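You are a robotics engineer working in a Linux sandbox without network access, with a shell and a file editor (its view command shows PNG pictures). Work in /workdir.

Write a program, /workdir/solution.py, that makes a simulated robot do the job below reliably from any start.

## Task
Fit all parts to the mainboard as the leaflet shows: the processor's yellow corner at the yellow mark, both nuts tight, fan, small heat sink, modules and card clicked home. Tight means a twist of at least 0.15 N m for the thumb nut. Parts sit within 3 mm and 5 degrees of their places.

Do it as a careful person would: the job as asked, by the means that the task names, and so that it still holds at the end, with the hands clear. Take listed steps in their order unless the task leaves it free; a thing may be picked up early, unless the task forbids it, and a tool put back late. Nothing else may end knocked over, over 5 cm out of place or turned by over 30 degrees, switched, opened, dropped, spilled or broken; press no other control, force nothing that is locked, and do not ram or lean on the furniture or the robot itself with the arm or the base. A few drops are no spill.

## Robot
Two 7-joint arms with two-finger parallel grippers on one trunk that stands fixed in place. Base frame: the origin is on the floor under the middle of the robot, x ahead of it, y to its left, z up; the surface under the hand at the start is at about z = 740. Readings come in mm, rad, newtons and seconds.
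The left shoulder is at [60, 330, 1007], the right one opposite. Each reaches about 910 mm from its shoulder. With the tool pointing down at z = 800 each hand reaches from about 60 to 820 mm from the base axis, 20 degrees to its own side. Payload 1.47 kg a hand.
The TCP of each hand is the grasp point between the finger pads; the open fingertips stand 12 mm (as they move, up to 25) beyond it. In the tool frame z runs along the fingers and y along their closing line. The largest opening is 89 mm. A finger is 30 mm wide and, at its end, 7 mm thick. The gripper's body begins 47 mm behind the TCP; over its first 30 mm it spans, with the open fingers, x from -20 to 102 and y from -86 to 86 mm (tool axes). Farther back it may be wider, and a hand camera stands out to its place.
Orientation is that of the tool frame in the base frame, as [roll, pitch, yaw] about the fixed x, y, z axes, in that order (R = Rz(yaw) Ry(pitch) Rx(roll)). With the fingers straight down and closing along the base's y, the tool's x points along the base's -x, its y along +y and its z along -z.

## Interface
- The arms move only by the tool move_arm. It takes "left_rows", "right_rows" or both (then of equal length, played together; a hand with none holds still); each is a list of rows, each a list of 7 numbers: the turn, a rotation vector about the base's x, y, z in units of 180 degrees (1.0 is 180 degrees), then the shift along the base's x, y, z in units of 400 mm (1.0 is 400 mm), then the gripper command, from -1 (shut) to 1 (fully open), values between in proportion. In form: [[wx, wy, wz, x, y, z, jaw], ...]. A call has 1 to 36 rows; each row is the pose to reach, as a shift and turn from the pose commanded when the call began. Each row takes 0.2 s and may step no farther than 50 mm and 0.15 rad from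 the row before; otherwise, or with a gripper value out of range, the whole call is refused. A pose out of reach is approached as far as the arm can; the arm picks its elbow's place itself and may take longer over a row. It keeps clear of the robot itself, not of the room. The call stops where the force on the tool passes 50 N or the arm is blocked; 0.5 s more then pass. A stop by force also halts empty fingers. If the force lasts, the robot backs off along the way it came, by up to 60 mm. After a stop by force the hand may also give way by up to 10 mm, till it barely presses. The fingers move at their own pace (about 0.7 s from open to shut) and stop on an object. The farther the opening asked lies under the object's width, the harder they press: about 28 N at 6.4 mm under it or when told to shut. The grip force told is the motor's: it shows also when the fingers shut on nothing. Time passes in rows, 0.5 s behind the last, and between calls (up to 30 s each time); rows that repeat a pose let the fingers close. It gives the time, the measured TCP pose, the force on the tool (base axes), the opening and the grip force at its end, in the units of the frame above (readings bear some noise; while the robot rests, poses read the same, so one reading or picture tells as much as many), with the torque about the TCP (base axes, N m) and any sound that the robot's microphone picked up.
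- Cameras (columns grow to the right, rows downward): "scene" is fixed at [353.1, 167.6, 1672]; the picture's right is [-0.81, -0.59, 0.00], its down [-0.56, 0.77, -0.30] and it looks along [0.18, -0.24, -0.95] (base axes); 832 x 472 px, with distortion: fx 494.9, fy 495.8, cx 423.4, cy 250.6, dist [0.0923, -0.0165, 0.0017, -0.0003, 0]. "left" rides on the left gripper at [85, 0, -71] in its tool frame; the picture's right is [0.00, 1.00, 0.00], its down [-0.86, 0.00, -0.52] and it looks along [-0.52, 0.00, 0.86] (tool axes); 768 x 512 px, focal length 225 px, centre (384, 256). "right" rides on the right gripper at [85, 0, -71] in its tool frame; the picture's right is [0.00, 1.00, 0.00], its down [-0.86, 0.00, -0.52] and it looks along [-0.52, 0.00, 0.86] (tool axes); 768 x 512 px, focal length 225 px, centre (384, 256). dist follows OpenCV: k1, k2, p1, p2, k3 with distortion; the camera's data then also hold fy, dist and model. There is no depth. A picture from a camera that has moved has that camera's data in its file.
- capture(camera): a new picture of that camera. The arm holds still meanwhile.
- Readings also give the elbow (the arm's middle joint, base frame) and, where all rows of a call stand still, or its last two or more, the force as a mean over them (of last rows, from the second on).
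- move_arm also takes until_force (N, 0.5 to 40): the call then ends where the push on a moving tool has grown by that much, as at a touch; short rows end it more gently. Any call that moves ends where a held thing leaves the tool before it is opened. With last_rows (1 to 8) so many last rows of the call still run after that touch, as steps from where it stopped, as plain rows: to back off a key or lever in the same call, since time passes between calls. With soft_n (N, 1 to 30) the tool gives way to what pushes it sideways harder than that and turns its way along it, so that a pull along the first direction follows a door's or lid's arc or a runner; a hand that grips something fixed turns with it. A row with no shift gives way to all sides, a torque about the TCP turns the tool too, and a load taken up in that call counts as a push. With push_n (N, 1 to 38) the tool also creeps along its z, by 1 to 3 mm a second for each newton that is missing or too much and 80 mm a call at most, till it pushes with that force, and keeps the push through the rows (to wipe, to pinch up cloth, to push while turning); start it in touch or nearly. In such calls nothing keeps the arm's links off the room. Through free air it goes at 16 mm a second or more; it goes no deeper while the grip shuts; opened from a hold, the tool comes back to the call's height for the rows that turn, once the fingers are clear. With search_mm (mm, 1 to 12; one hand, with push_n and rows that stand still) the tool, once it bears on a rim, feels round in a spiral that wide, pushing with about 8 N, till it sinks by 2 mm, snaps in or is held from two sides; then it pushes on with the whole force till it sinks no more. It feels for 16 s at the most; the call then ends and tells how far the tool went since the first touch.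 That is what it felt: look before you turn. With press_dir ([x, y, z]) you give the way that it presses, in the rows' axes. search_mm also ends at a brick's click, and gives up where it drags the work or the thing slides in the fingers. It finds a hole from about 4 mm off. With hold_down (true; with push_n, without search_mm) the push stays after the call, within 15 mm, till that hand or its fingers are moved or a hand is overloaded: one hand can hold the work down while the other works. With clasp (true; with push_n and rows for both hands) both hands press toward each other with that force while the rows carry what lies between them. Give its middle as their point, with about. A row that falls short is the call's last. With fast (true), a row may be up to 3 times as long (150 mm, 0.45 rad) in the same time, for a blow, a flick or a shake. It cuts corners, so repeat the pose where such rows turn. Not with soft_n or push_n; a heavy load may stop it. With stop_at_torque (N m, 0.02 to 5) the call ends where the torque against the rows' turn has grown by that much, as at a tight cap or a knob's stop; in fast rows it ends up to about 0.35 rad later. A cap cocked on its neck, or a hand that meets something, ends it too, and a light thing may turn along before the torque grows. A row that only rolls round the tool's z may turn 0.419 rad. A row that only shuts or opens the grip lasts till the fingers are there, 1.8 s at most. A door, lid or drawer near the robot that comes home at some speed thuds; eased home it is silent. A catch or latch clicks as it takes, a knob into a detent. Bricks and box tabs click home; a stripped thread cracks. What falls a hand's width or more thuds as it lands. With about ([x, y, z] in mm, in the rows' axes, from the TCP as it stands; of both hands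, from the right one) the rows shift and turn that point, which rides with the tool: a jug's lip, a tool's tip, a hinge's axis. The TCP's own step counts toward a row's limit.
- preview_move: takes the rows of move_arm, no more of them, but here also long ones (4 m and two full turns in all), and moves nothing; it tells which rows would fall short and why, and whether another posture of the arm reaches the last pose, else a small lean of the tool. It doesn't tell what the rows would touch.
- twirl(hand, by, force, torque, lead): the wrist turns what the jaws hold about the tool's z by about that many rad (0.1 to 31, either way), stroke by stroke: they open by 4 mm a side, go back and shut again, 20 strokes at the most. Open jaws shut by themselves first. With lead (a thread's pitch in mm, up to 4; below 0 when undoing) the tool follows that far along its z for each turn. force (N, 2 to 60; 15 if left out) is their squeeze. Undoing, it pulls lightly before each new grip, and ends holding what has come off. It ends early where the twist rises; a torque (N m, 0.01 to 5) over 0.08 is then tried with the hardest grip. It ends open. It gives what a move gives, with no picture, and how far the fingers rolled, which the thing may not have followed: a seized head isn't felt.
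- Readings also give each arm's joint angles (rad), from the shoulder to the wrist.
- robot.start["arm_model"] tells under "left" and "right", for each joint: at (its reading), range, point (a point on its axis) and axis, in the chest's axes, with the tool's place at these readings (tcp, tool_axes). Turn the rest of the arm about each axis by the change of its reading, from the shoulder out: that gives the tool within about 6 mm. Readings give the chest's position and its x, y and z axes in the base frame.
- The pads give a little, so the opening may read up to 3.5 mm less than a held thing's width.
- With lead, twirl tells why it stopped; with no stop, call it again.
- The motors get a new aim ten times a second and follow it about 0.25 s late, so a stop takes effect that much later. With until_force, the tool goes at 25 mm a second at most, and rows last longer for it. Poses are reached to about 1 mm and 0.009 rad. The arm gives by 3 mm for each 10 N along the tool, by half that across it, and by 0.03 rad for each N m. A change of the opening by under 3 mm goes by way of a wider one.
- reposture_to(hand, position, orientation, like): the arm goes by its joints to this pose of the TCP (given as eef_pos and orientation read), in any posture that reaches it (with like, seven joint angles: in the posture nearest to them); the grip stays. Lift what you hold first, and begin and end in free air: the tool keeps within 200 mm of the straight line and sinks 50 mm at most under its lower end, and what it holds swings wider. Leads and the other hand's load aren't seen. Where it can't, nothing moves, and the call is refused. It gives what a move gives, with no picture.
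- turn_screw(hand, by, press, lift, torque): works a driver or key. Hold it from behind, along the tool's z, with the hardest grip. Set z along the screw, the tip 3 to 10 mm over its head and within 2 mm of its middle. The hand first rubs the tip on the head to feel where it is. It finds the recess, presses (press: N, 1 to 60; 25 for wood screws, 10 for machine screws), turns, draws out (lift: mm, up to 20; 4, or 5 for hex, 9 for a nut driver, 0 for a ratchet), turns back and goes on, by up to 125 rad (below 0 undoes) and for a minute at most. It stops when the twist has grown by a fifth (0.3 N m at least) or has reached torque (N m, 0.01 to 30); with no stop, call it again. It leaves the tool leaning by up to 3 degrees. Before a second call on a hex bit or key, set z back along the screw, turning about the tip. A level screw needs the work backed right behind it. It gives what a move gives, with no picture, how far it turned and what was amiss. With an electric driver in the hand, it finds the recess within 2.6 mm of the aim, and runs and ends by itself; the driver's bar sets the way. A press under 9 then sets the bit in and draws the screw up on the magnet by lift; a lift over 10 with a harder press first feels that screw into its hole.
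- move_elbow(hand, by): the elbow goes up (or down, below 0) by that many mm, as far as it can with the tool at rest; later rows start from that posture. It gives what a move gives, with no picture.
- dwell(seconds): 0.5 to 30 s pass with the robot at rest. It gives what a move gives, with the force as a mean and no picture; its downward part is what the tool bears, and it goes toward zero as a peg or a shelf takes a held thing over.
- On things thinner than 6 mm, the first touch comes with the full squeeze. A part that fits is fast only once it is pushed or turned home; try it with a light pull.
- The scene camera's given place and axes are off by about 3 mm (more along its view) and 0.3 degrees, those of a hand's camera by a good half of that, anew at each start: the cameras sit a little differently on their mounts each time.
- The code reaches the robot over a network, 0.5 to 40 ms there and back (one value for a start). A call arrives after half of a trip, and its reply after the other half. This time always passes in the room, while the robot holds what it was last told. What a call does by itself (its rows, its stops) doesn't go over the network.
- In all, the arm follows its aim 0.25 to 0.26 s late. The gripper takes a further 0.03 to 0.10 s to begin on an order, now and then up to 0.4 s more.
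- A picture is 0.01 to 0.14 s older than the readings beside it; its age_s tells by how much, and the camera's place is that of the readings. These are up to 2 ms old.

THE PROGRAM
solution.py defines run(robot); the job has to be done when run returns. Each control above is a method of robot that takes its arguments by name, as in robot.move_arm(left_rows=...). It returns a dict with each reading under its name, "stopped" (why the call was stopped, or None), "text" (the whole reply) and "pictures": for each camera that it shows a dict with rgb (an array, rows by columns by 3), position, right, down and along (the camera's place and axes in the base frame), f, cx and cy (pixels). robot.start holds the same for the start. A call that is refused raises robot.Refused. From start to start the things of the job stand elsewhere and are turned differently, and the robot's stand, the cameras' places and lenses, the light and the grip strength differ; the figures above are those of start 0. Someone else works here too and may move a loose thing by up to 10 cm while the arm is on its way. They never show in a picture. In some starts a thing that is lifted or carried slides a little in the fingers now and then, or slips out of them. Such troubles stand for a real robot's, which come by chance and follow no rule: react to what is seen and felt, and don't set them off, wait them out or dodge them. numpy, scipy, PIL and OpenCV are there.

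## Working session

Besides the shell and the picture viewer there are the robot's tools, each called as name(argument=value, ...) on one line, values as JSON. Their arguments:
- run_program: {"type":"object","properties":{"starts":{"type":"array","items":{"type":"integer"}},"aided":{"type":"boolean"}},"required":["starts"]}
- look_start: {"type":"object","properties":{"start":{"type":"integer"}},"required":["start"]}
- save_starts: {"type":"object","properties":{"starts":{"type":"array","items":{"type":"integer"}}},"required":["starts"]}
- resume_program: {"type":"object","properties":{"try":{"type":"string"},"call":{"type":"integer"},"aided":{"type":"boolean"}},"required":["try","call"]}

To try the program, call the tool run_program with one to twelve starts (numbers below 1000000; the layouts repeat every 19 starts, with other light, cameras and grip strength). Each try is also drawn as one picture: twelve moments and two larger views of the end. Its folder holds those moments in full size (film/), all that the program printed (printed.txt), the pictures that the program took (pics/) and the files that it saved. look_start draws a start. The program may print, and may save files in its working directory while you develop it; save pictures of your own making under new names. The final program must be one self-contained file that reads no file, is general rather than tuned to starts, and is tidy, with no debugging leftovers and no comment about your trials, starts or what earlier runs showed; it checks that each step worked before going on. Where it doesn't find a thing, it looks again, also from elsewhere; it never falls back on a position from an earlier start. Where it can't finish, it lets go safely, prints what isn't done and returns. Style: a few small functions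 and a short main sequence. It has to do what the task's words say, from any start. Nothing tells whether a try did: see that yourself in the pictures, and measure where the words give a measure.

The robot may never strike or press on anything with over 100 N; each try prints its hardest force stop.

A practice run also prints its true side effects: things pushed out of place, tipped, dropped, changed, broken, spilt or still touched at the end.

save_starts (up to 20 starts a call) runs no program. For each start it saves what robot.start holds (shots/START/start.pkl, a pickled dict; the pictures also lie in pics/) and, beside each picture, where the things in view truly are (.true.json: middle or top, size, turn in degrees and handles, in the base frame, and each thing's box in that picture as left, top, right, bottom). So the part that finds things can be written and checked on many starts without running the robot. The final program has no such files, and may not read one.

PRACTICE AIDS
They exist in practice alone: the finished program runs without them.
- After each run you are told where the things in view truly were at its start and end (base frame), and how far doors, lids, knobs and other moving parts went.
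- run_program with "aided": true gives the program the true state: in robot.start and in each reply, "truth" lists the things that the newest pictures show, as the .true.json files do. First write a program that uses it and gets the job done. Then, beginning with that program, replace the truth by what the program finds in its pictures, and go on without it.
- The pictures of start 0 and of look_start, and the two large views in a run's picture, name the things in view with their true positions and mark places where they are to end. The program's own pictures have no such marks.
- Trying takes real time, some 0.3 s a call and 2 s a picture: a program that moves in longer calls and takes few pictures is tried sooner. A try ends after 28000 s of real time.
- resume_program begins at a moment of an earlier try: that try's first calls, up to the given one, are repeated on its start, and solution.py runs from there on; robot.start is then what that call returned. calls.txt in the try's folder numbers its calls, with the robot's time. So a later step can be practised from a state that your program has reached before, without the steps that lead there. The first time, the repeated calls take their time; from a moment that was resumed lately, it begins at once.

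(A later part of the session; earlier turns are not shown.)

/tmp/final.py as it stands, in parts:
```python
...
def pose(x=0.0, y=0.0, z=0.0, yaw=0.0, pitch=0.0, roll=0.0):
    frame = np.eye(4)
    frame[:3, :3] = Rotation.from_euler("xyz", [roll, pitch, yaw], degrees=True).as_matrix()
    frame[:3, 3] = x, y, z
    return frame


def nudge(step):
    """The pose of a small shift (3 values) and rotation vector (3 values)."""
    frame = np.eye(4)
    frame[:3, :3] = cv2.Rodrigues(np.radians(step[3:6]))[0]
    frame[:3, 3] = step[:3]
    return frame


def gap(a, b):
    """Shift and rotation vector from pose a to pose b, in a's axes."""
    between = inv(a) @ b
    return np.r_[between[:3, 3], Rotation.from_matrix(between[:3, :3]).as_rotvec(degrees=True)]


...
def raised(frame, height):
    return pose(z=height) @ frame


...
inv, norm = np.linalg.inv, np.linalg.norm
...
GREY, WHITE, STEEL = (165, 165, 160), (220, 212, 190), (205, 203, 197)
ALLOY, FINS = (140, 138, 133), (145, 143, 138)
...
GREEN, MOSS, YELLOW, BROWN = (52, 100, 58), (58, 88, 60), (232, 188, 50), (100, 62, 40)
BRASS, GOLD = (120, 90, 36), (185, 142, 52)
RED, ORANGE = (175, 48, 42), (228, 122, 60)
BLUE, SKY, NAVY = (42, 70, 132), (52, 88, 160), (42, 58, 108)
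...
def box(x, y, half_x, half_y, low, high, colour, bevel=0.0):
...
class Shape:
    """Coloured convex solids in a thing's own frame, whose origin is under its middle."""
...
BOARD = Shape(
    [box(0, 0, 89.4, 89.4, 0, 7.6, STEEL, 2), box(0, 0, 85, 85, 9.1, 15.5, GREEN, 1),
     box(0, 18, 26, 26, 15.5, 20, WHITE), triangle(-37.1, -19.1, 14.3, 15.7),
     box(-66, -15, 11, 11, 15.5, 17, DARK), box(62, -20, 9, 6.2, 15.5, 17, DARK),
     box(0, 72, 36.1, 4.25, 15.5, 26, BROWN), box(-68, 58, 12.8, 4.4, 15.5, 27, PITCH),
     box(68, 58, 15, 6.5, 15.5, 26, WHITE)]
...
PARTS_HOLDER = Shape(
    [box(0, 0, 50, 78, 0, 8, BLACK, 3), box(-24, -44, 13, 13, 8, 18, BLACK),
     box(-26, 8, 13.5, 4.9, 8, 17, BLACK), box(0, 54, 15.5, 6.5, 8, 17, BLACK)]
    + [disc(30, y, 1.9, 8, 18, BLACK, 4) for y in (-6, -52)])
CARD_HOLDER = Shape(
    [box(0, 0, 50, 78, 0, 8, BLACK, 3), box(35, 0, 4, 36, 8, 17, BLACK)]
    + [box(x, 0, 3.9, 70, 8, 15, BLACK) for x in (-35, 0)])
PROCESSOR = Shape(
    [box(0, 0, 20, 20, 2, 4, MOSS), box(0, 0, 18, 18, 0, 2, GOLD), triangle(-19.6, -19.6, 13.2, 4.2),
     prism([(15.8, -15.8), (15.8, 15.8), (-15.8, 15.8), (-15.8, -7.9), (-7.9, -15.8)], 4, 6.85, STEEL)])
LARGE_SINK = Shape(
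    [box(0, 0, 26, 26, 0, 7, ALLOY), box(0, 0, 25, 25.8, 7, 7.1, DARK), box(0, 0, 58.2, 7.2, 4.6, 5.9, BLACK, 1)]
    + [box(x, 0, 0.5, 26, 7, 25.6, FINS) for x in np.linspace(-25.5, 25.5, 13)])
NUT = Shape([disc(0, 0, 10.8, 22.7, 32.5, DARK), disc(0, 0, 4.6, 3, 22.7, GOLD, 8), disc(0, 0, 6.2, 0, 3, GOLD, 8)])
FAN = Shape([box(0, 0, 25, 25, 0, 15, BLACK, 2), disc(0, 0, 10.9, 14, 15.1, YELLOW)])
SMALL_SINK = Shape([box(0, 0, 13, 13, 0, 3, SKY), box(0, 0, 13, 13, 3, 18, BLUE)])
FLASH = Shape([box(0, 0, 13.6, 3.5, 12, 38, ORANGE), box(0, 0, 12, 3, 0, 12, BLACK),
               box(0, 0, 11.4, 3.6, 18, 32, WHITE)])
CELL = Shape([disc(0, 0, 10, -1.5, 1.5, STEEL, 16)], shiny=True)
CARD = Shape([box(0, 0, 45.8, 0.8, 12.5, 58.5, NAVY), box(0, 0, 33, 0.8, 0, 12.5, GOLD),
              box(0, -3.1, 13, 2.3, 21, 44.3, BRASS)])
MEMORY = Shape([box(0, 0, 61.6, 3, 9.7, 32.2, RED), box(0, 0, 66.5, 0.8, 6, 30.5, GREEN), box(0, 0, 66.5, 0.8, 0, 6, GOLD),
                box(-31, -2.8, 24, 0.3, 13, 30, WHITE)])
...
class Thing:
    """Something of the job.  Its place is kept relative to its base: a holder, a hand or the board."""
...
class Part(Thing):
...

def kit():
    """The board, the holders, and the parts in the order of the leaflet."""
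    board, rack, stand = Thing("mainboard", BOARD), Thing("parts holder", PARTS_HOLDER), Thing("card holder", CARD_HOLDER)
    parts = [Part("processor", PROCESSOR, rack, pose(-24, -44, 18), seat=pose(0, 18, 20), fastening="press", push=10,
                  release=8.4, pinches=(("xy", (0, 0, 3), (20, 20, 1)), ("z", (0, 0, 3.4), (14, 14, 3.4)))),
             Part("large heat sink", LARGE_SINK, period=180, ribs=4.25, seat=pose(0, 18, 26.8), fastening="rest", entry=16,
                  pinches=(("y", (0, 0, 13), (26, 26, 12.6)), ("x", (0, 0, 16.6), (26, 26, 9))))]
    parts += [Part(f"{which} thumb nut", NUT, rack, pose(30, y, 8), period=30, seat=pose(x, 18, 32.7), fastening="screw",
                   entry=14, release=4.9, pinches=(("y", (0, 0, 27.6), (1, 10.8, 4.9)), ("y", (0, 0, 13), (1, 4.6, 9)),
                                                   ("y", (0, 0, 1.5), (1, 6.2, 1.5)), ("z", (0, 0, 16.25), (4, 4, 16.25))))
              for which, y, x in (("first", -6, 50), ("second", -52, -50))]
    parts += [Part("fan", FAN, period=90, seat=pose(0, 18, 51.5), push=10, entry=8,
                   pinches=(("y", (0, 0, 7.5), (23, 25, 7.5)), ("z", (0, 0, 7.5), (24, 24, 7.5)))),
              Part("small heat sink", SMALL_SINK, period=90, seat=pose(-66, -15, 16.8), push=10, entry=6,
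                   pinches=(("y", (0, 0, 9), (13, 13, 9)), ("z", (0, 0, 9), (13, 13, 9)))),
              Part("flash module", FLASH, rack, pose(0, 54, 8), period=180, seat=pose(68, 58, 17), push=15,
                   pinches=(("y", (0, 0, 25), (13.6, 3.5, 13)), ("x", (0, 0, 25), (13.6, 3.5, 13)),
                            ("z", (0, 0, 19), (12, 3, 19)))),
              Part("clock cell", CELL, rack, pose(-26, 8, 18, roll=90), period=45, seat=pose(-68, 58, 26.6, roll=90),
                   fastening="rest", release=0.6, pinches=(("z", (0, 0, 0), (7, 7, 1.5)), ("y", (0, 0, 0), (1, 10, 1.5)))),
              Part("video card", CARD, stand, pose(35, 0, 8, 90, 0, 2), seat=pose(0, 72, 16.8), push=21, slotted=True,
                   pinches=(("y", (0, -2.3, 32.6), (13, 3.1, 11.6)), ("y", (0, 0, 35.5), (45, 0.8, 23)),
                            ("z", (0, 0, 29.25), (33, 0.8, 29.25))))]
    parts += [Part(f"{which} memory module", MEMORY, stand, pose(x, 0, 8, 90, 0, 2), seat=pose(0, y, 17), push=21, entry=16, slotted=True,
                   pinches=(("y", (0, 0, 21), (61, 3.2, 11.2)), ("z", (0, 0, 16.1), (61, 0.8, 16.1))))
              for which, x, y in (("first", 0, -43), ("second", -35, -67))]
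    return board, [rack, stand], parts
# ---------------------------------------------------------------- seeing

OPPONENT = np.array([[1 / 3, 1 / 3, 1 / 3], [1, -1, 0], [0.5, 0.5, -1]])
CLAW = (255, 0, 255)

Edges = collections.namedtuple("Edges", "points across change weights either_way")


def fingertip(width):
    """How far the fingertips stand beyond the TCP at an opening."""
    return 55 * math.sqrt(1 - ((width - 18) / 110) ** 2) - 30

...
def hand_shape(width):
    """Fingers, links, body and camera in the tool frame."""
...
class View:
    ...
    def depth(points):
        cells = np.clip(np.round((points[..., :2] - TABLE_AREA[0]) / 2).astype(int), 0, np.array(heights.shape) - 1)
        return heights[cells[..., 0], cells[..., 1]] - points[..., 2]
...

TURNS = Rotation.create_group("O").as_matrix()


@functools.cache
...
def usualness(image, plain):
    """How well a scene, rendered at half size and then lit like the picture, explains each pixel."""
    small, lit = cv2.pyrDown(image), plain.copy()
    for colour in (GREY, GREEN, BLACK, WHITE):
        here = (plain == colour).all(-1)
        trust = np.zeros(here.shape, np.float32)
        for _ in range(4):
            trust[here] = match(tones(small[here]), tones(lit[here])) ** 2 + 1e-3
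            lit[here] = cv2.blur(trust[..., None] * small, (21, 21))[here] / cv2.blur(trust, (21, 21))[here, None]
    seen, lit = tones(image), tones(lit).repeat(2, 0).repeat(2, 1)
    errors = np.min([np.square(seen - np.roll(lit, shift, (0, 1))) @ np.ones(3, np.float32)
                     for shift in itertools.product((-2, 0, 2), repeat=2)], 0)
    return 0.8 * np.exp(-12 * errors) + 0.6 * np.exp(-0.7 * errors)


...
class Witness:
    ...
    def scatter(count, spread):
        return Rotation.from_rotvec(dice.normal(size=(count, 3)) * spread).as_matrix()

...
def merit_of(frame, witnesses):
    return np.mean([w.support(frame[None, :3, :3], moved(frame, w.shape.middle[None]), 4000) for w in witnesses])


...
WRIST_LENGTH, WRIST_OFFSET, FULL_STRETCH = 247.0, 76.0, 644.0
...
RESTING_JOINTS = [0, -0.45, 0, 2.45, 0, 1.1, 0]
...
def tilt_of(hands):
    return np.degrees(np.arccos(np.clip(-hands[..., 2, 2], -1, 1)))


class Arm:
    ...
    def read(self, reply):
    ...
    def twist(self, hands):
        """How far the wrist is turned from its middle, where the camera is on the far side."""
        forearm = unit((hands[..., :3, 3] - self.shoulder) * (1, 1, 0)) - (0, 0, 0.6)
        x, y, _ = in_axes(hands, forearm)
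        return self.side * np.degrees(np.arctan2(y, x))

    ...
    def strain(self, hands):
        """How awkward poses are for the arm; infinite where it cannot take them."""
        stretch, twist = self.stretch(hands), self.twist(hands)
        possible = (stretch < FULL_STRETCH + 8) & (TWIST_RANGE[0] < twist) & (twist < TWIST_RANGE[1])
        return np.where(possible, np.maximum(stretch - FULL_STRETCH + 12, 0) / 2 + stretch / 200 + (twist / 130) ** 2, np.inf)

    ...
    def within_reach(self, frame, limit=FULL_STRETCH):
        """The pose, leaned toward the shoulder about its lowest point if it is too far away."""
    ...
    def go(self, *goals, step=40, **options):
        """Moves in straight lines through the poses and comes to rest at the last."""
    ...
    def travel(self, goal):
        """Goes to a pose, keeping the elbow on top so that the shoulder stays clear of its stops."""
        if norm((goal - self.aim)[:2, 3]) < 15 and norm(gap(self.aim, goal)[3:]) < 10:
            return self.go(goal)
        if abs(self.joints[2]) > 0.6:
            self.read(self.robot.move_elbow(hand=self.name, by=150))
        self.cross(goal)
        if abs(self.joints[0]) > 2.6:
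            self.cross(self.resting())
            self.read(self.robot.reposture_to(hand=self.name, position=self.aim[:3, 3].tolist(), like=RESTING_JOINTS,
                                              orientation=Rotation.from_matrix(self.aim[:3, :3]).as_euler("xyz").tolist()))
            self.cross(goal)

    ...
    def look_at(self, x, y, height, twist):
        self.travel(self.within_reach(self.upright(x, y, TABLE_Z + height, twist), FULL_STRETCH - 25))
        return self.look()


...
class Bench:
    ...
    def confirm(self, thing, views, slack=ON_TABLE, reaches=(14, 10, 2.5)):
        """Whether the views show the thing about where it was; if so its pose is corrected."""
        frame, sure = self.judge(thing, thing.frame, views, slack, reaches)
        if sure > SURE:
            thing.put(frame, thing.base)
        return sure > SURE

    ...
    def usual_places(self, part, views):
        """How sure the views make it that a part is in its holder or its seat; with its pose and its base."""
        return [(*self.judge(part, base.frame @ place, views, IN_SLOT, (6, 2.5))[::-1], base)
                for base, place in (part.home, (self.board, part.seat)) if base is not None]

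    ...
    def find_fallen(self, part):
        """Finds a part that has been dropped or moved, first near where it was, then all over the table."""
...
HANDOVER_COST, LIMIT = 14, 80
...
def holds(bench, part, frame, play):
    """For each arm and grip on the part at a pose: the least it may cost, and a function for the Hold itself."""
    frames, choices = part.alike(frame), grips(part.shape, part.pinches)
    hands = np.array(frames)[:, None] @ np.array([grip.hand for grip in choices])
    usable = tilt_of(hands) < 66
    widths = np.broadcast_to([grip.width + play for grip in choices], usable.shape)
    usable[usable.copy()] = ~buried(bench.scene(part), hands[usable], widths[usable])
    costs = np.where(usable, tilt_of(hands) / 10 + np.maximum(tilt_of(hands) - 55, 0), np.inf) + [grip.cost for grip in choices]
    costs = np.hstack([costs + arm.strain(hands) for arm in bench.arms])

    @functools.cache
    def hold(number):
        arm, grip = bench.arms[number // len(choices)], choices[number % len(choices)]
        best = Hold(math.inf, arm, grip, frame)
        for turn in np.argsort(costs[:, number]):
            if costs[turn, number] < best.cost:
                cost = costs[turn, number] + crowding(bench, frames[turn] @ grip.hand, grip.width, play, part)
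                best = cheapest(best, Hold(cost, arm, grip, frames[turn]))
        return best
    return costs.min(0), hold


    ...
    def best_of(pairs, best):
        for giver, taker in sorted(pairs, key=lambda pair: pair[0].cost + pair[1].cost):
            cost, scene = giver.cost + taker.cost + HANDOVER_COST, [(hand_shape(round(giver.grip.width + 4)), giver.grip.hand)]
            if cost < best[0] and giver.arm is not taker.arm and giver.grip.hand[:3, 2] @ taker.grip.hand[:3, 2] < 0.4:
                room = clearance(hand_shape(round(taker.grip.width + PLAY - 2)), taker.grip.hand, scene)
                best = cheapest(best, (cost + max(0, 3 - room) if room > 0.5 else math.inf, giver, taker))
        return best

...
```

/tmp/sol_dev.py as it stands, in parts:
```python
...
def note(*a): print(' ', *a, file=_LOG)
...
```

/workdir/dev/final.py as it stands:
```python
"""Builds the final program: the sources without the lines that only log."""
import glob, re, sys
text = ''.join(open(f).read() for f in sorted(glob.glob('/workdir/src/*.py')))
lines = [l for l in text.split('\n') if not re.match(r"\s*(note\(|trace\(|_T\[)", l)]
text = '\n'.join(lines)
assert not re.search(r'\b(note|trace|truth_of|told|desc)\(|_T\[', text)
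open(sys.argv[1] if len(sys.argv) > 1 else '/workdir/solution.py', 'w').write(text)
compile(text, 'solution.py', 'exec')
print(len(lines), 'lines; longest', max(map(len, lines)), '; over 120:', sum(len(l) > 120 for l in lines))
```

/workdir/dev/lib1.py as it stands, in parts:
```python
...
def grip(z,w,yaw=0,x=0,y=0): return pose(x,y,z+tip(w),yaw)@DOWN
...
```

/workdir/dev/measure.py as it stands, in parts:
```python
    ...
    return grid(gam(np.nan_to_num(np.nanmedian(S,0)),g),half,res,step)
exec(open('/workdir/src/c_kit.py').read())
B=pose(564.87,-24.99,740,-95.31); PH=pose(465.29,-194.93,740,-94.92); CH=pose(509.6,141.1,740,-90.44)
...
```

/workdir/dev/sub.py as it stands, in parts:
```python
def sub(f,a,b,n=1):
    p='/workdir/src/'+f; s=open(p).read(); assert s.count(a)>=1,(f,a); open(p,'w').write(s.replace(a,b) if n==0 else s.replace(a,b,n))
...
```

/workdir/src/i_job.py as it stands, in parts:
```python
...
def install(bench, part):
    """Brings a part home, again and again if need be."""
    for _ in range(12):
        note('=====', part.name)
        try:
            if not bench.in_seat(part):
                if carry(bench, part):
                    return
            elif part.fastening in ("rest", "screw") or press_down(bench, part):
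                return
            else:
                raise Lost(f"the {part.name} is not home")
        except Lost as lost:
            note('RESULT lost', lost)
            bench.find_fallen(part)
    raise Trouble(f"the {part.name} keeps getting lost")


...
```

```bash
cd /workdir; awk 'length>120 && !/note\(/ {print FILENAME":"FNR": "$0}' src/*.py; grep -n -A45 '===== large heat' runs/021_start145/log.txt | sed -n 14,46p | cut -c1-165
```

```text
src/c_kit.py:53: MEMORY = Shape([box(0, 0, 61.6, 3, 9.7, 32.2, RED), box(0, 0, 66.5, 0.8, 6, 30.5, GREEN), box(0, 0, 66.5, 0.8, 0, 6, GOLD),
src/c_kit.py:101:     board, rack, stand = Thing("mainboard", BOARD), Thing("parts holder", PARTS_HOLDER), Thing("card holder", CARD_HOLDER)
src/c_kit.py:104:              Part("large heat sink", LARGE_SINK, period=180, ribs=4.25, seat=pose(0, 18, 26.8), fastening="rest", entry=16,
src/c_kit.py:106:     parts += [Part(f"{which} thumb nut", NUT, rack, pose(30, y, 8), period=30, seat=pose(x, 18, 32.7), fastening="screw",
src/c_kit.py:108:                                                    ("y", (0, 0, 1.5), (1, 6.2, 1.5)), ("z", (0, 0, 16.25), (4, 4, 16.25))))
src/c_kit.py:118:                    fastening="rest", release=0.6, pinches=(("z", (0, 0, 0), (7, 7, 1.5)), ("y", (0, 0, 0), (1, 10, 1.5)))),
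src/c_kit.py:122:     parts += [Part(f"{which} memory module", MEMORY, stand, pose(x, 0, 8, 90, 0, 2), seat=pose(0, y, 17), push=21, entry=16, slotted=True,
src/e_tumble.py:41:     textures = {SKY: (seen, 1 - 0.7 * grain), **dict.fromkeys((BLUE, FINS), (blurred, 0.3 + 2 * cv2.blur(grain, (7, 7)) ** 2))}
src/e_tumble.py:121:     turns = scatter(count, (0, 0, 9)) @ scatter(count, wobble * dice.choice([0.02, 0.4], (count, 1))) @ dice.choice(TURNS, count)
src/e_tumble.py:125:     for count, detail, spreads in ((80, 150, (6, 5, 4, 3, 3)), (30, 300, (4, 3, 2, 2, 1.5)), (12, 900, (2, 1.5, 1, 1, 0.7, 0.5))):
src/f_arm.py:61:         return np.where(possible, np.maximum(stretch - FULL_STRETCH + 12, 0) / 2 + stretch / 200 + (twist / 130) ** 2, np.inf)
src/f_arm.py:138:         over = [self.within_reach(raised(frame, max(0, safe - frame[2, 3])), FULL_STRETCH - 15) for frame in (self.aim, goal)]
src/f_arm.py:153:                                               orientation=Rotation.from_matrix(self.aim[:3, :3]).as_euler("xyz").tolist()))
src/g_bench.py:74:         return self.confirm(thing, views, *slack) or thing.fastening == "screw" and not thing.fallen or self.find_fallen(thing)
src/g_bench.py:162:         return [arm.look_at(x, y, height, twist) for twist in sorted((-100, 0, 100), reverse=bool(arm.twist(arm.aim) > 0))]
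src/g_bench.py:186:         found = [(sure + 0.15 + merit_of(frame, witnesses), frame, base) for sure, frame, base in self.usual_places(part, views)
src/h_plan.py:61:     return np.any([depth((hands[:, :3, :3] @ corner[kinds, :, None])[..., 0] + hands[:, :3, 3]) > 0.5 for corner in corners], 0)
src/h_plan.py:71:     costs = np.where(usable, tilt_of(hands) / 10 + np.maximum(tilt_of(hands) - 55, 0), np.inf) + [grip.cost for grip in choices]
src/h_plan.py:89:     numbers = numbers[np.unique((np.linspace(0, 1, 1500, endpoint=False) ** 2 * len(numbers)).astype(int))[:len(numbers)]]
src/h_plan.py:97:             cost, scene = giver.cost + taker.cost + HANDOVER_COST, [(hand_shape(round(giver.grip.width + 4)), giver.grip.hand)]
src/h_plan.py:106:     best = best_of([(givers[i], takers[j]) for i, j in np.unique((shares * (len(givers), len(takers))).astype(int), axis=0)],
src/i_job.py:89:     level = nudge(np.r_[0, 0, 0, Rotation.align_vectors([[0, 1, 0]], [first[:3, 2] - second[:3, 2]])[0].as_rotvec(True)])
src/i_job.py:95:         choices.append((sum(arm.strain(frame @ hand) + (tilt_of(frame @ hand) / 45) ** 2 for arm, hand in hands), frame))
src/i_job.py:141:         if bench.see(bench.board, arm, [view]) and norm(gap(expected, bench.board.frame @ goal @ inv(arm.held.place))) < 8:
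108-  judge large heat sink [585.3 -17.9 835.6] yaw -89.7 tilt [-0.2  0.1] moved [ 0.   0.  -1.5  0.   0.  -0. ] edges 0.42 like 0.62
109-     held truth-est [-0.3 -0.1  2.5] yaw -90.0 tilt 0
110-  judge mainboard [566.1 -16.4 740. ] yaw -89.7 tilt [-0.  0.] moved [-0.3  0.3  0.  -0.   0.  -0. ] edges 0.79 like 0.71
111-      truth-est [-0.1  0.4 -0.5] yaw -90.0 tilt 0
112-  #88 191s r line_up n3  at [583.9 -16.5 822.3] e [-0.2  0.3 -1. ] [0.2 0.1 0. ] f [-0.1 -0.4 -1.2] w 52.0 q7 -0.84 tw -60 st 538  
113-  #90 look v016
114-  judge large heat sink [583.8 -15.9 792.5] yaw -89.7 tilt [-0.2  0.1] moved [ 0. -0.  0.  0. -0. -0.] edges 0.45 like 0.71
115-  judge large heat sink [583.8 -15.9 788.6] yaw -89.7 tilt [-0.2  0.1] moved [-0.   0.   0.1 -0.  -0.  -0. ] edges 0.34 like 0.67
116-     held truth-est [ 0.2 -0.1  2.7] yaw -90.0 tilt 0
117-  judge mainboard [566.4 -16.3 740. ] yaw -89.7 tilt [-0.  0.] moved [-0.2  0.3  0.  -0.   0.  -0.1] edges 0.72 like 0.67
118-      truth-est [-0.4  0.3 -0.5] yaw -90.0 tilt 0
119-  #91 196s r insert n3 {'until_force': 4} at [584.4 -16.2 814.9] e [-0.   0.5 -0.4] [ 0.2  0.1 -0. ] f [-0.6  0.  -2. ] w 52.0 q7 -0.83 tw -60 st 538  
120-  #92 199s r insert n14 {'until_force': 3} at [584.4 -16.4 802.3] e [-0.   0.3  6. ] [-0.2 -0.2 -0. ] f [ 0.8  0.4 -0.8] w 52.0 q7 -0.82 tw -59 st 536  stopped i
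121-        rel [0.1 0.2 5. ]
122-  #93 199s r press n1  at [584.4 -16.4 802.3] e [0.  0.1 1.2] [ 0.1  0.  -0.1] f [-0.3 -1.5  1.9] w 52.0 q7 -0.82 tw -59 st 537  
123-        rel [0.  0.2 5. ]
124-  #94 200s r press n1  at [584.4 -16.5 802.3] e [0.  0.1 1.9] [-0.   0.1 -0.1] f [0.7 0.  3.5] w 52.0 q7 -0.82 tw -59 st 536  
125-        rel [0.1 0.2 5. ]
126-  #95 201s r press n1  at [584.4 -16.5 802.3] e [0.  0.2 2.4] [-0.   0.1 -0. ] f [-1.3  0.3  7.4] w 52.0 q7 -0.83 tw -59 st 536  
127-        rel [0.1 0.2 5. ]
128-  RESULT insert large heat sink [0.1 0.2 5. ] False
129-  #96 202s r unload n1  at [584.4 -16.5 802.3] e [0.1 0.1 0.7] [-0.  0. -0.] f [ 0.4 -0.1  4.5] w 52.0 q7 -0.82 tw -59 st 536  
130-  #97 207s r coax n2 {'push_n': 8, 'search_mm': 4, 'press_dir': [0, 0, -1]} at [582.9 -17.9 802.8] e [-1.4 -1.4  0.9] [-0.7  0.4  0.1] f [-0.6 -0.8  6.6] w 52.0 
131-        rel [-1.  -1.   5.5]
132-  RESULT insert large heat sink [-1.  -1.   5.5] False
133-  #98 224s r coax n2 {'push_n': 8, 'search_mm': 4, 'press_dir': [0, 0, -1]} at [585.1 -16.2 802.2] e [ 2.2  1.7 -0.6] [ 1.4 -0.4  0.1] f [ 0.4 -0.7  6.7] w 52.0 
134-        rel [0.4 0.5 4.9]
135-  RESULT insert large heat sink [0.4 0.5 4.9] False
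136-  #99 225s r unload n1  at [585.2 -16.2 802.2] e [ 0.1  0.1 -2. ] [-0.  0.  0.] f [-7.1 -0.8  6.7] w 52.0 q7 -0.83 tw -59 st 539  
137-  #100 226s r unload n1  at [585.2 -16.2 802.2] e [ 0.6  0.1 -3.2] [0.1 0.  0. ] f [-4.7 -1.1  2.6] w 52.0 q7 -0.83 tw -60 st 540  
138-  #101 226s r unload n1  at [585.  -16.4 802.2] e [ 0.2 -0.1 -0.8] [-0.1  0.   0.2] f [-1.9  1.8  0. ] w 52.0 q7 -0.83 tw -59 st 539  
139-  #102 227s r unload n1  at [585.1 -16.4 802.3] e [ 0.4 -0.2 -0.4] [0.  0.  0.1] f [-4.1  0.5  1. ] w 52.0 q7 -0.83 tw -59 st 540  
140-  #103 228s r unload n1  at [585.1 -16.4 802.3] e [ 0.5 -0.2 -0.5] [0.  0.  0.1] f [-3.8  0.8  0.9] w 52.0 q7 -0.83 tw -59 st 540  
```

```bash
cd /workdir; cp -r src /tmp/src_021; cat dev/sub.py; cat > /tmp/t.py <<'E'
exec(open('/workdir/dev/sub.py').read())
sub('c_kit.py', '''MEMORY = Shape([box(0, 0, 61.6, 3, 9.7, 32.2, RED), box(0, 0, 66.5, 0.8, 6, 30.5, GREEN), box(0, 0, 66.5, 0.8, 0, 6, GOLD),
                box(-31, -2.8, 24, 0.3, 13, 30, WHITE)])''', '''MEMORY = Shape([box(0, 0, 61.6, 3, 9.7, 32.2, RED), box(0, 0, 66.5, 0.8, 6, 30.5, GREEN),
                box(0, 0, 66.5, 0.8, 0, 6, GOLD), box(-31, -2.8, 24, 0.3, 13, 30, WHITE)])''')
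s = open('/workdir/src/c_kit.py').read()
i, j = s.index('def kit():'), s.index('    return board, [rack, stand], parts')
s = s[:i] + '''def kit():
    """The board, the holders, and the parts in the order of the leaflet."""
    board = Thing("mainboard", BOARD)
    rack, stand = Thing("parts holder", PARTS_HOLDER), Thing("card holder", CARD_HOLDER)
    parts = [
        Part("processor", PROCESSOR, rack, pose(-24, -44, 18),
             seat=pose(0, 18, 20), fastening="press", push=10, release=8.4,
             pinches=(("xy", (0, 0, 3), (20, 20, 1)), ("z", (0, 0, 3.4), (14, 14, 3.4)))),
        Part("large heat sink", LARGE_SINK, period=180, ribs=4.25,
             seat=pose(0, 18, 26.8), fastening="rest", entry=16,
             pinches=(("y", (0, 0, 13), (26, 26, 12.6)), ("x", (0, 0, 16.6), (26, 26, 9)))),
        *(Part(f"{which} thumb nut", NUT, rack, pose(30, y, 8), period=30,
               seat=pose(x, 18, 32.7), fastening="screw", entry=14, release=4.9,
               pinches=(("y", (0, 0, 27.6), (1, 10.8, 4.9)), ("y", (0, 0, 13), (1, 4.6, 9)),
                        ("y", (0, 0, 1.5), (1, 6.2, 1.5)), ("z", (0, 0, 16.25), (4, 4, 16.25))))
          for which, y, x in (("first", -6, 50), ("second", -52, -50))),
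        Part("fan", FAN, period=90,
             seat=pose(0, 18, 51.5), push=10, entry=8,
             pinches=(("y", (0, 0, 7.5), (23, 25, 7.5)), ("z", (0, 0, 7.5), (24, 24, 7.5)))),
        Part("small heat sink", SMALL_SINK, period=90,
             seat=pose(-66, -15, 16.8), push=10, entry=6,
             pinches=(("y", (0, 0, 9), (13, 13, 9)), ("z", (0, 0, 9), (13, 13, 9)))),
        Part("flash module", FLASH, rack, pose(0, 54, 8), period=180,
             seat=pose(68, 58, 17), push=15,
             pinches=(("y", (0, 0, 25), (13.6, 3.5, 13)), ("x", (0, 0, 25), (13.6, 3.5, 13)),
                      ("z", (0, 0, 19), (12, 3, 19)))),
        Part("clock cell", CELL, rack, pose(-26, 8, 18, roll=90), period=45,
             seat=pose(-68, 58, 26.6, roll=90), fastening="rest", release=0.6,
             pinches=(("z", (0, 0, 0), (7, 7, 1.5)), ("y", (0, 0, 0), (1, 10, 1.5)))),
        Part("video card", CARD, stand, pose(35, 0, 8, 90, 0, 2),
             seat=pose(0, 72, 16.8), push=21, slotted=True,
             pinches=(("y", (0, -2.3, 32.6), (13, 3.1, 11.6)), ("y", (0, 0, 35.5), (45, 0.8, 23)),
                      ("z", (0, 0, 29.25), (33, 0.8, 29.25)))),
        *(Part(f"{which} memory module", MEMORY, stand, pose(x, 0, 8, 90, 0, 2),
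               seat=pose(0, y, 17), push=21, entry=16, slotted=True,
               pinches=(("y", (0, 0, 21), (61, 3.2, 11.2)), ("z", (0, 0, 16.1), (61, 0.8, 16.1))))
          for which, x, y in (("first", 0, -43), ("second", -35, -67)))]
''' + s[j:]
open('/workdir/src/c_kit.py', 'w').write(s)
sub('e_tumble.py', '''    textures = {SKY: (seen, 1 - 0.7 * grain), **dict.fromkeys((BLUE, FINS), (blurred, 0.3 + 2 * cv2.blur(grain, (7, 7)) ** 2))}''',
 '''    ribbed = blurred, 0.3 + 2 * cv2.blur(grain, (7, 7)) ** 2
    textures = {SKY: (seen, 1 - 0.7 * grain), BLUE: ribbed, FINS: ribbed}''')
sub('e_tumble.py', '''    turns = scatter(count, (0, 0, 9)) @ scatter(count, wobble * dice.choice([0.02, 0.4], (count, 1))) @ dice.choice(TURNS, count)''',
 '''    turns = scatter(count, (0, 0, 9)) @ scatter(count, wobble * dice.choice([0.02, 0.4], (count, 1)))
    turns = turns @ dice.choice(TURNS, count)''')
sub('e_tumble.py', '''    for count, detail, spreads in ((80, 150, (6, 5, 4, 3, 3)), (30, 300, (4, 3, 2, 2, 1.5)), (12, 900, (2, 1.5, 1, 1, 0.7, 0.5))):''',
 '''    for count, detail, spreads in ROUNDS:''')
sub('e_tumble.py', '''TURNS = Rotation.create_group("O").as_matrix()
''', '''TURNS = Rotation.create_group("O").as_matrix()
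ROUNDS = (80, 150, (6, 5, 4, 3, 3)), (30, 300, (4, 3, 2, 2, 1.5)), (12, 900, (2, 1.5, 1, 1, 0.7, 0.5))
''')
sub('f_arm.py', '''        return np.where(possible, np.maximum(stretch - FULL_STRETCH + 12, 0) / 2 + stretch / 200 + (twist / 130) ** 2, np.inf)''',
 '''        strain = np.maximum(stretch - FULL_STRETCH + 12, 0) / 2 + stretch / 200 + (twist / 130) ** 2
        return np.where(possible, strain, np.inf)''')
sub('f_arm.py', '''        over = [self.within_reach(raised(frame, max(0, safe - frame[2, 3])), FULL_STRETCH - 15) for frame in (self.aim, goal)]
        self.go(*over, goal)''', '''        over = [raised(frame, max(0, safe - frame[2, 3])) for frame in (self.aim, goal)]
        self.go(*(self.within_reach(frame, FULL_STRETCH - 15) for frame in over), goal)''')
sub('f_arm.py', '''            self.read(self.robot.reposture_to(hand=self.name, position=self.aim[:3, 3].tolist(), like=RESTING_JOINTS,
                                              orientation=Rotation.from_matrix(self.aim[:3, :3]).as_euler("xyz").tolist()))''',
 '''            angles = Rotation.from_matrix(self.aim[:3, :3]).as_euler("xyz")
            self.read(self.robot.reposture_to(hand=self.name, position=self.aim[:3, 3].tolist(),
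                                              orientation=angles.tolist(), like=RESTING_JOINTS))''')
sub('g_bench.py', '''        return self.confirm(thing, views, *slack) or thing.fastening == "screw" and not thing.fallen or self.find_fallen(thing)''',
 '''        on_its_pin = thing.fastening == "screw" and not thing.fallen
        return self.confirm(thing, views, *slack) or on_its_pin or self.find_fallen(thing)''')
sub('g_bench.py', '''        return [arm.look_at(x, y, height, twist) for twist in sorted((-100, 0, 100), reverse=bool(arm.twist(arm.aim) > 0))]''',
 '''        twists = (100, 0, -100) if arm.twist(arm.aim) > 0 else (-100, 0, 100)
        return [arm.look_at(x, y, height, twist) for twist in twists]''')
sub('g_bench.py', '''        found = [(sure + 0.15 + merit_of(frame, witnesses), frame, base) for sure, frame, base in self.usual_places(part, views)
''', '''        found = [(sure + 0.15 + merit_of(frame, witnesses), frame, base)
                 for sure, frame, base in self.usual_places(part, views)
''')
sub('h_plan.py', '''    return np.any([depth((hands[:, :3, :3] @ corner[kinds, :, None])[..., 0] + hands[:, :3, 3]) > 0.5 for corner in corners], 0)''',
 '''    placed = ((hands[:, :3, :3] @ corner[kinds, :, None])[..., 0] + hands[:, :3, 3] for corner in corners)
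    return np.any([depth(points) > 0.5 for points in placed], 0)''')
sub('h_plan.py', '''    usable = tilt_of(hands) < 66
''', '''    tilts = tilt_of(hands)
    usable = tilts < 66
''')
sub('h_plan.py', '''np.where(usable, tilt_of(hands) / 10 + np.maximum(tilt_of(hands) - 55, 0), np.inf)''', '''np.where(usable, tilts / 10 + np.maximum(tilts - 55, 0), np.inf)''')
sub('h_plan.py', '''    numbers = numbers[np.unique((np.linspace(0, 1, 1500, endpoint=False) ** 2 * len(numbers)).astype(int))[:len(numbers)]]''',
 '''    ranks = np.unique((np.linspace(0, 1, 1500, endpoint=False) ** 2 * len(numbers)).astype(int))
    numbers = numbers[ranks[:len(numbers)]]''')
sub('h_plan.py', '''            cost, scene = giver.cost + taker.cost + HANDOVER_COST, [(hand_shape(round(giver.grip.width + 4)), giver.grip.hand)]
            if cost < best[0] and giver.arm is not taker.arm and giver.grip.hand[:3, 2] @ taker.grip.hand[:3, 2] < 0.4:
''', '''            cost = giver.cost + taker.cost + HANDOVER_COST
            if cost < best[0] and giver.arm is not taker.arm and giver.grip.hand[:3, 2] @ taker.grip.hand[:3, 2] < 0.4:
                scene = [(hand_shape(round(giver.grip.width + 4)), giver.grip.hand)]
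''')
sub('h_plan.py', '''    best = best_of([(givers[i], takers[j]) for i, j in np.unique((shares * (len(givers), len(takers))).astype(int), axis=0)],
                   (limit, None, None))''', '''    ranks = np.unique((shares * (len(givers), len(takers))).astype(int), axis=0)
    best = best_of([(givers[i], takers[j]) for i, j in ranks], (limit, None, None))''')
sub('i_job.py', '''    level = nudge(np.r_[0, 0, 0, Rotation.align_vectors([[0, 1, 0]], [first[:3, 2] - second[:3, 2]])[0].as_rotvec(True)])''',
 '''    turn = Rotation.align_vectors([[0, 1, 0]], [first[:3, 2] - second[:3, 2]])[0]
    level = nudge(np.r_[0, 0, 0, turn.as_rotvec(degrees=True)])''')
sub('i_job.py', '''        choices.append((sum(arm.strain(frame @ hand) + (tilt_of(frame @ hand) / 45) ** 2 for arm, hand in hands), frame))''',
 '''        cost = sum(arm.strain(frame @ hand) + (tilt_of(frame @ hand) / 45) ** 2 for arm, hand in hands)
        choices.append((cost, frame))''')
sub('i_job.py', '''    for _ in range(4):
        expected = bench.board.frame @ goal @ inv(arm.held.place)
        arm.travel(raised(expected, height))''', '''    def hand():
        return bench.board.frame @ goal @ inv(arm.held.place)

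    for _ in range(4):
        expected = hand()
        arm.travel(raised(expected, height))''')
sub('i_job.py', '''norm(gap(expected, bench.board.frame @ goal @ inv(arm.held.place))) < 8''', '''norm(gap(expected, hand())) < 8''')
sub('i_job.py', '''            note('RESULT lost', lost)
''', '''            note('RESULT lost', lost)
            print(f"Looking again, because {lost}.")
''')
E
python3 /tmp/t.py; python3 dev/final.py /tmp/final.py; head -3 src/d_fit.py; tail -3 src/c_kit.py
```

```text
def sub(f,a,b,n=1):
    p='/workdir/src/'+f; s=open(p).read(); assert s.count(a)>=1,(f,a); open(p,'w').write(s.replace(a,b) if n==0 else s.replace(a,b,n))
def cut(f,a,b,new):
    p='/workdir/src/'+f; s=open(p).read(); i=s.index(a); j=s.index(b,i) if b else len(s); open(p,'w').write(s[:i]+new+s[j:])
1604 lines; longest 120 ; over 120: 0
# ---------------------------------------------------------------- seeing

OPPONENT = np.array([[1 / 3, 1 / 3, 1 / 3], [1, -1, 0], [0.5, 0.5, -1]])
               pinches=(("y", (0, 0, 21), (61, 3.2, 11.2)), ("z", (0, 0, 16.1), (61, 0.8, 16.1))))
          for which, x, y in (("first", 0, -43), ("second", -35, -67)))]
    return board, [rack, stand], parts
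```

```bash
cd /workdir; printf '\n\n%s\n' "$(cat src/d_fit.py)" > /tmp/d.py; head -4 /tmp/d.py; head -c 3 src/d_fit.py | od -c | head -2; grep -c 'ROUNDS' src/e_tumble.py; grep -n 'Looking again' src/i_job.py; python3 dev/final.py /tmp/final.py; grep -n -B3 -e '^# ------' /tmp/final.py | grep -v '^--$' | cut -c1-70 | head -60
```

```text
# ---------------------------------------------------------------- seeing

0000000   #       -
0000003
2
258:            print(f"Looking again, because {lost}.")
1604 lines; longest 120 ; over 120: 0
27-    """A part is not where it was thought to be."""
28-
29-
30:# ---------------------------------------------------------------- 
69-inv, norm = np.linalg.inv, np.linalg.norm
70-
71-
72:# ---------------------------------------------------------------- 
174-    return ranges, colours
175-
176-
177:# ----------------------------------------------------------------
310-               pinches=(("y", (0, 0, 21), (61, 3.2, 11.2)), ("z", 
311-          for which, x, y in (("first", 0, -43), ("second", -35, -
312-    return board, [rack, stand], parts
313:# ----------------------------------------------------------------
576-    return total / (worth + 1)
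577-
578-
579:# ----------------------------------------------------------------
721-    return np.mean([w.support(frame[None, :3, :3], moved(frame, w.
722-
723-
724:# ----------------------------------------------------------------
907-        return self.look()
908-
909-
910:# ----------------------------------------------------------------
1118-        raise Trouble(f"the {part.name} cannot be found")
1119-
1120-
1121:# ---------------------------------------------------------------
1261-    return taking
1262-
1263-
1264:# ---------------------------------------------------------------
1391-    let_go(arm, arm.span + PLAY)
1392-
1393-
1394:# ---------------------------------------------------------------
1515-    raise Trouble(f"the {part.name} keeps getting lost")
1516-
1517-
1518:# ---------------------------------------------------------------
1572-            raise Trouble(f"the {nut.name} does not come tight")
1573-
1574-
1575:# ---------------------------------------------------------------
```

```bash
cd /workdir; cp /tmp/d.py src/d_fit.py; (cat dev/slippy.py; echo "def run(robot): drill(robot, ('processor', 'large'))") > /tmp/x.py; dev/build.sh /tmp/x.py
```

```text
1720 solution.py
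```

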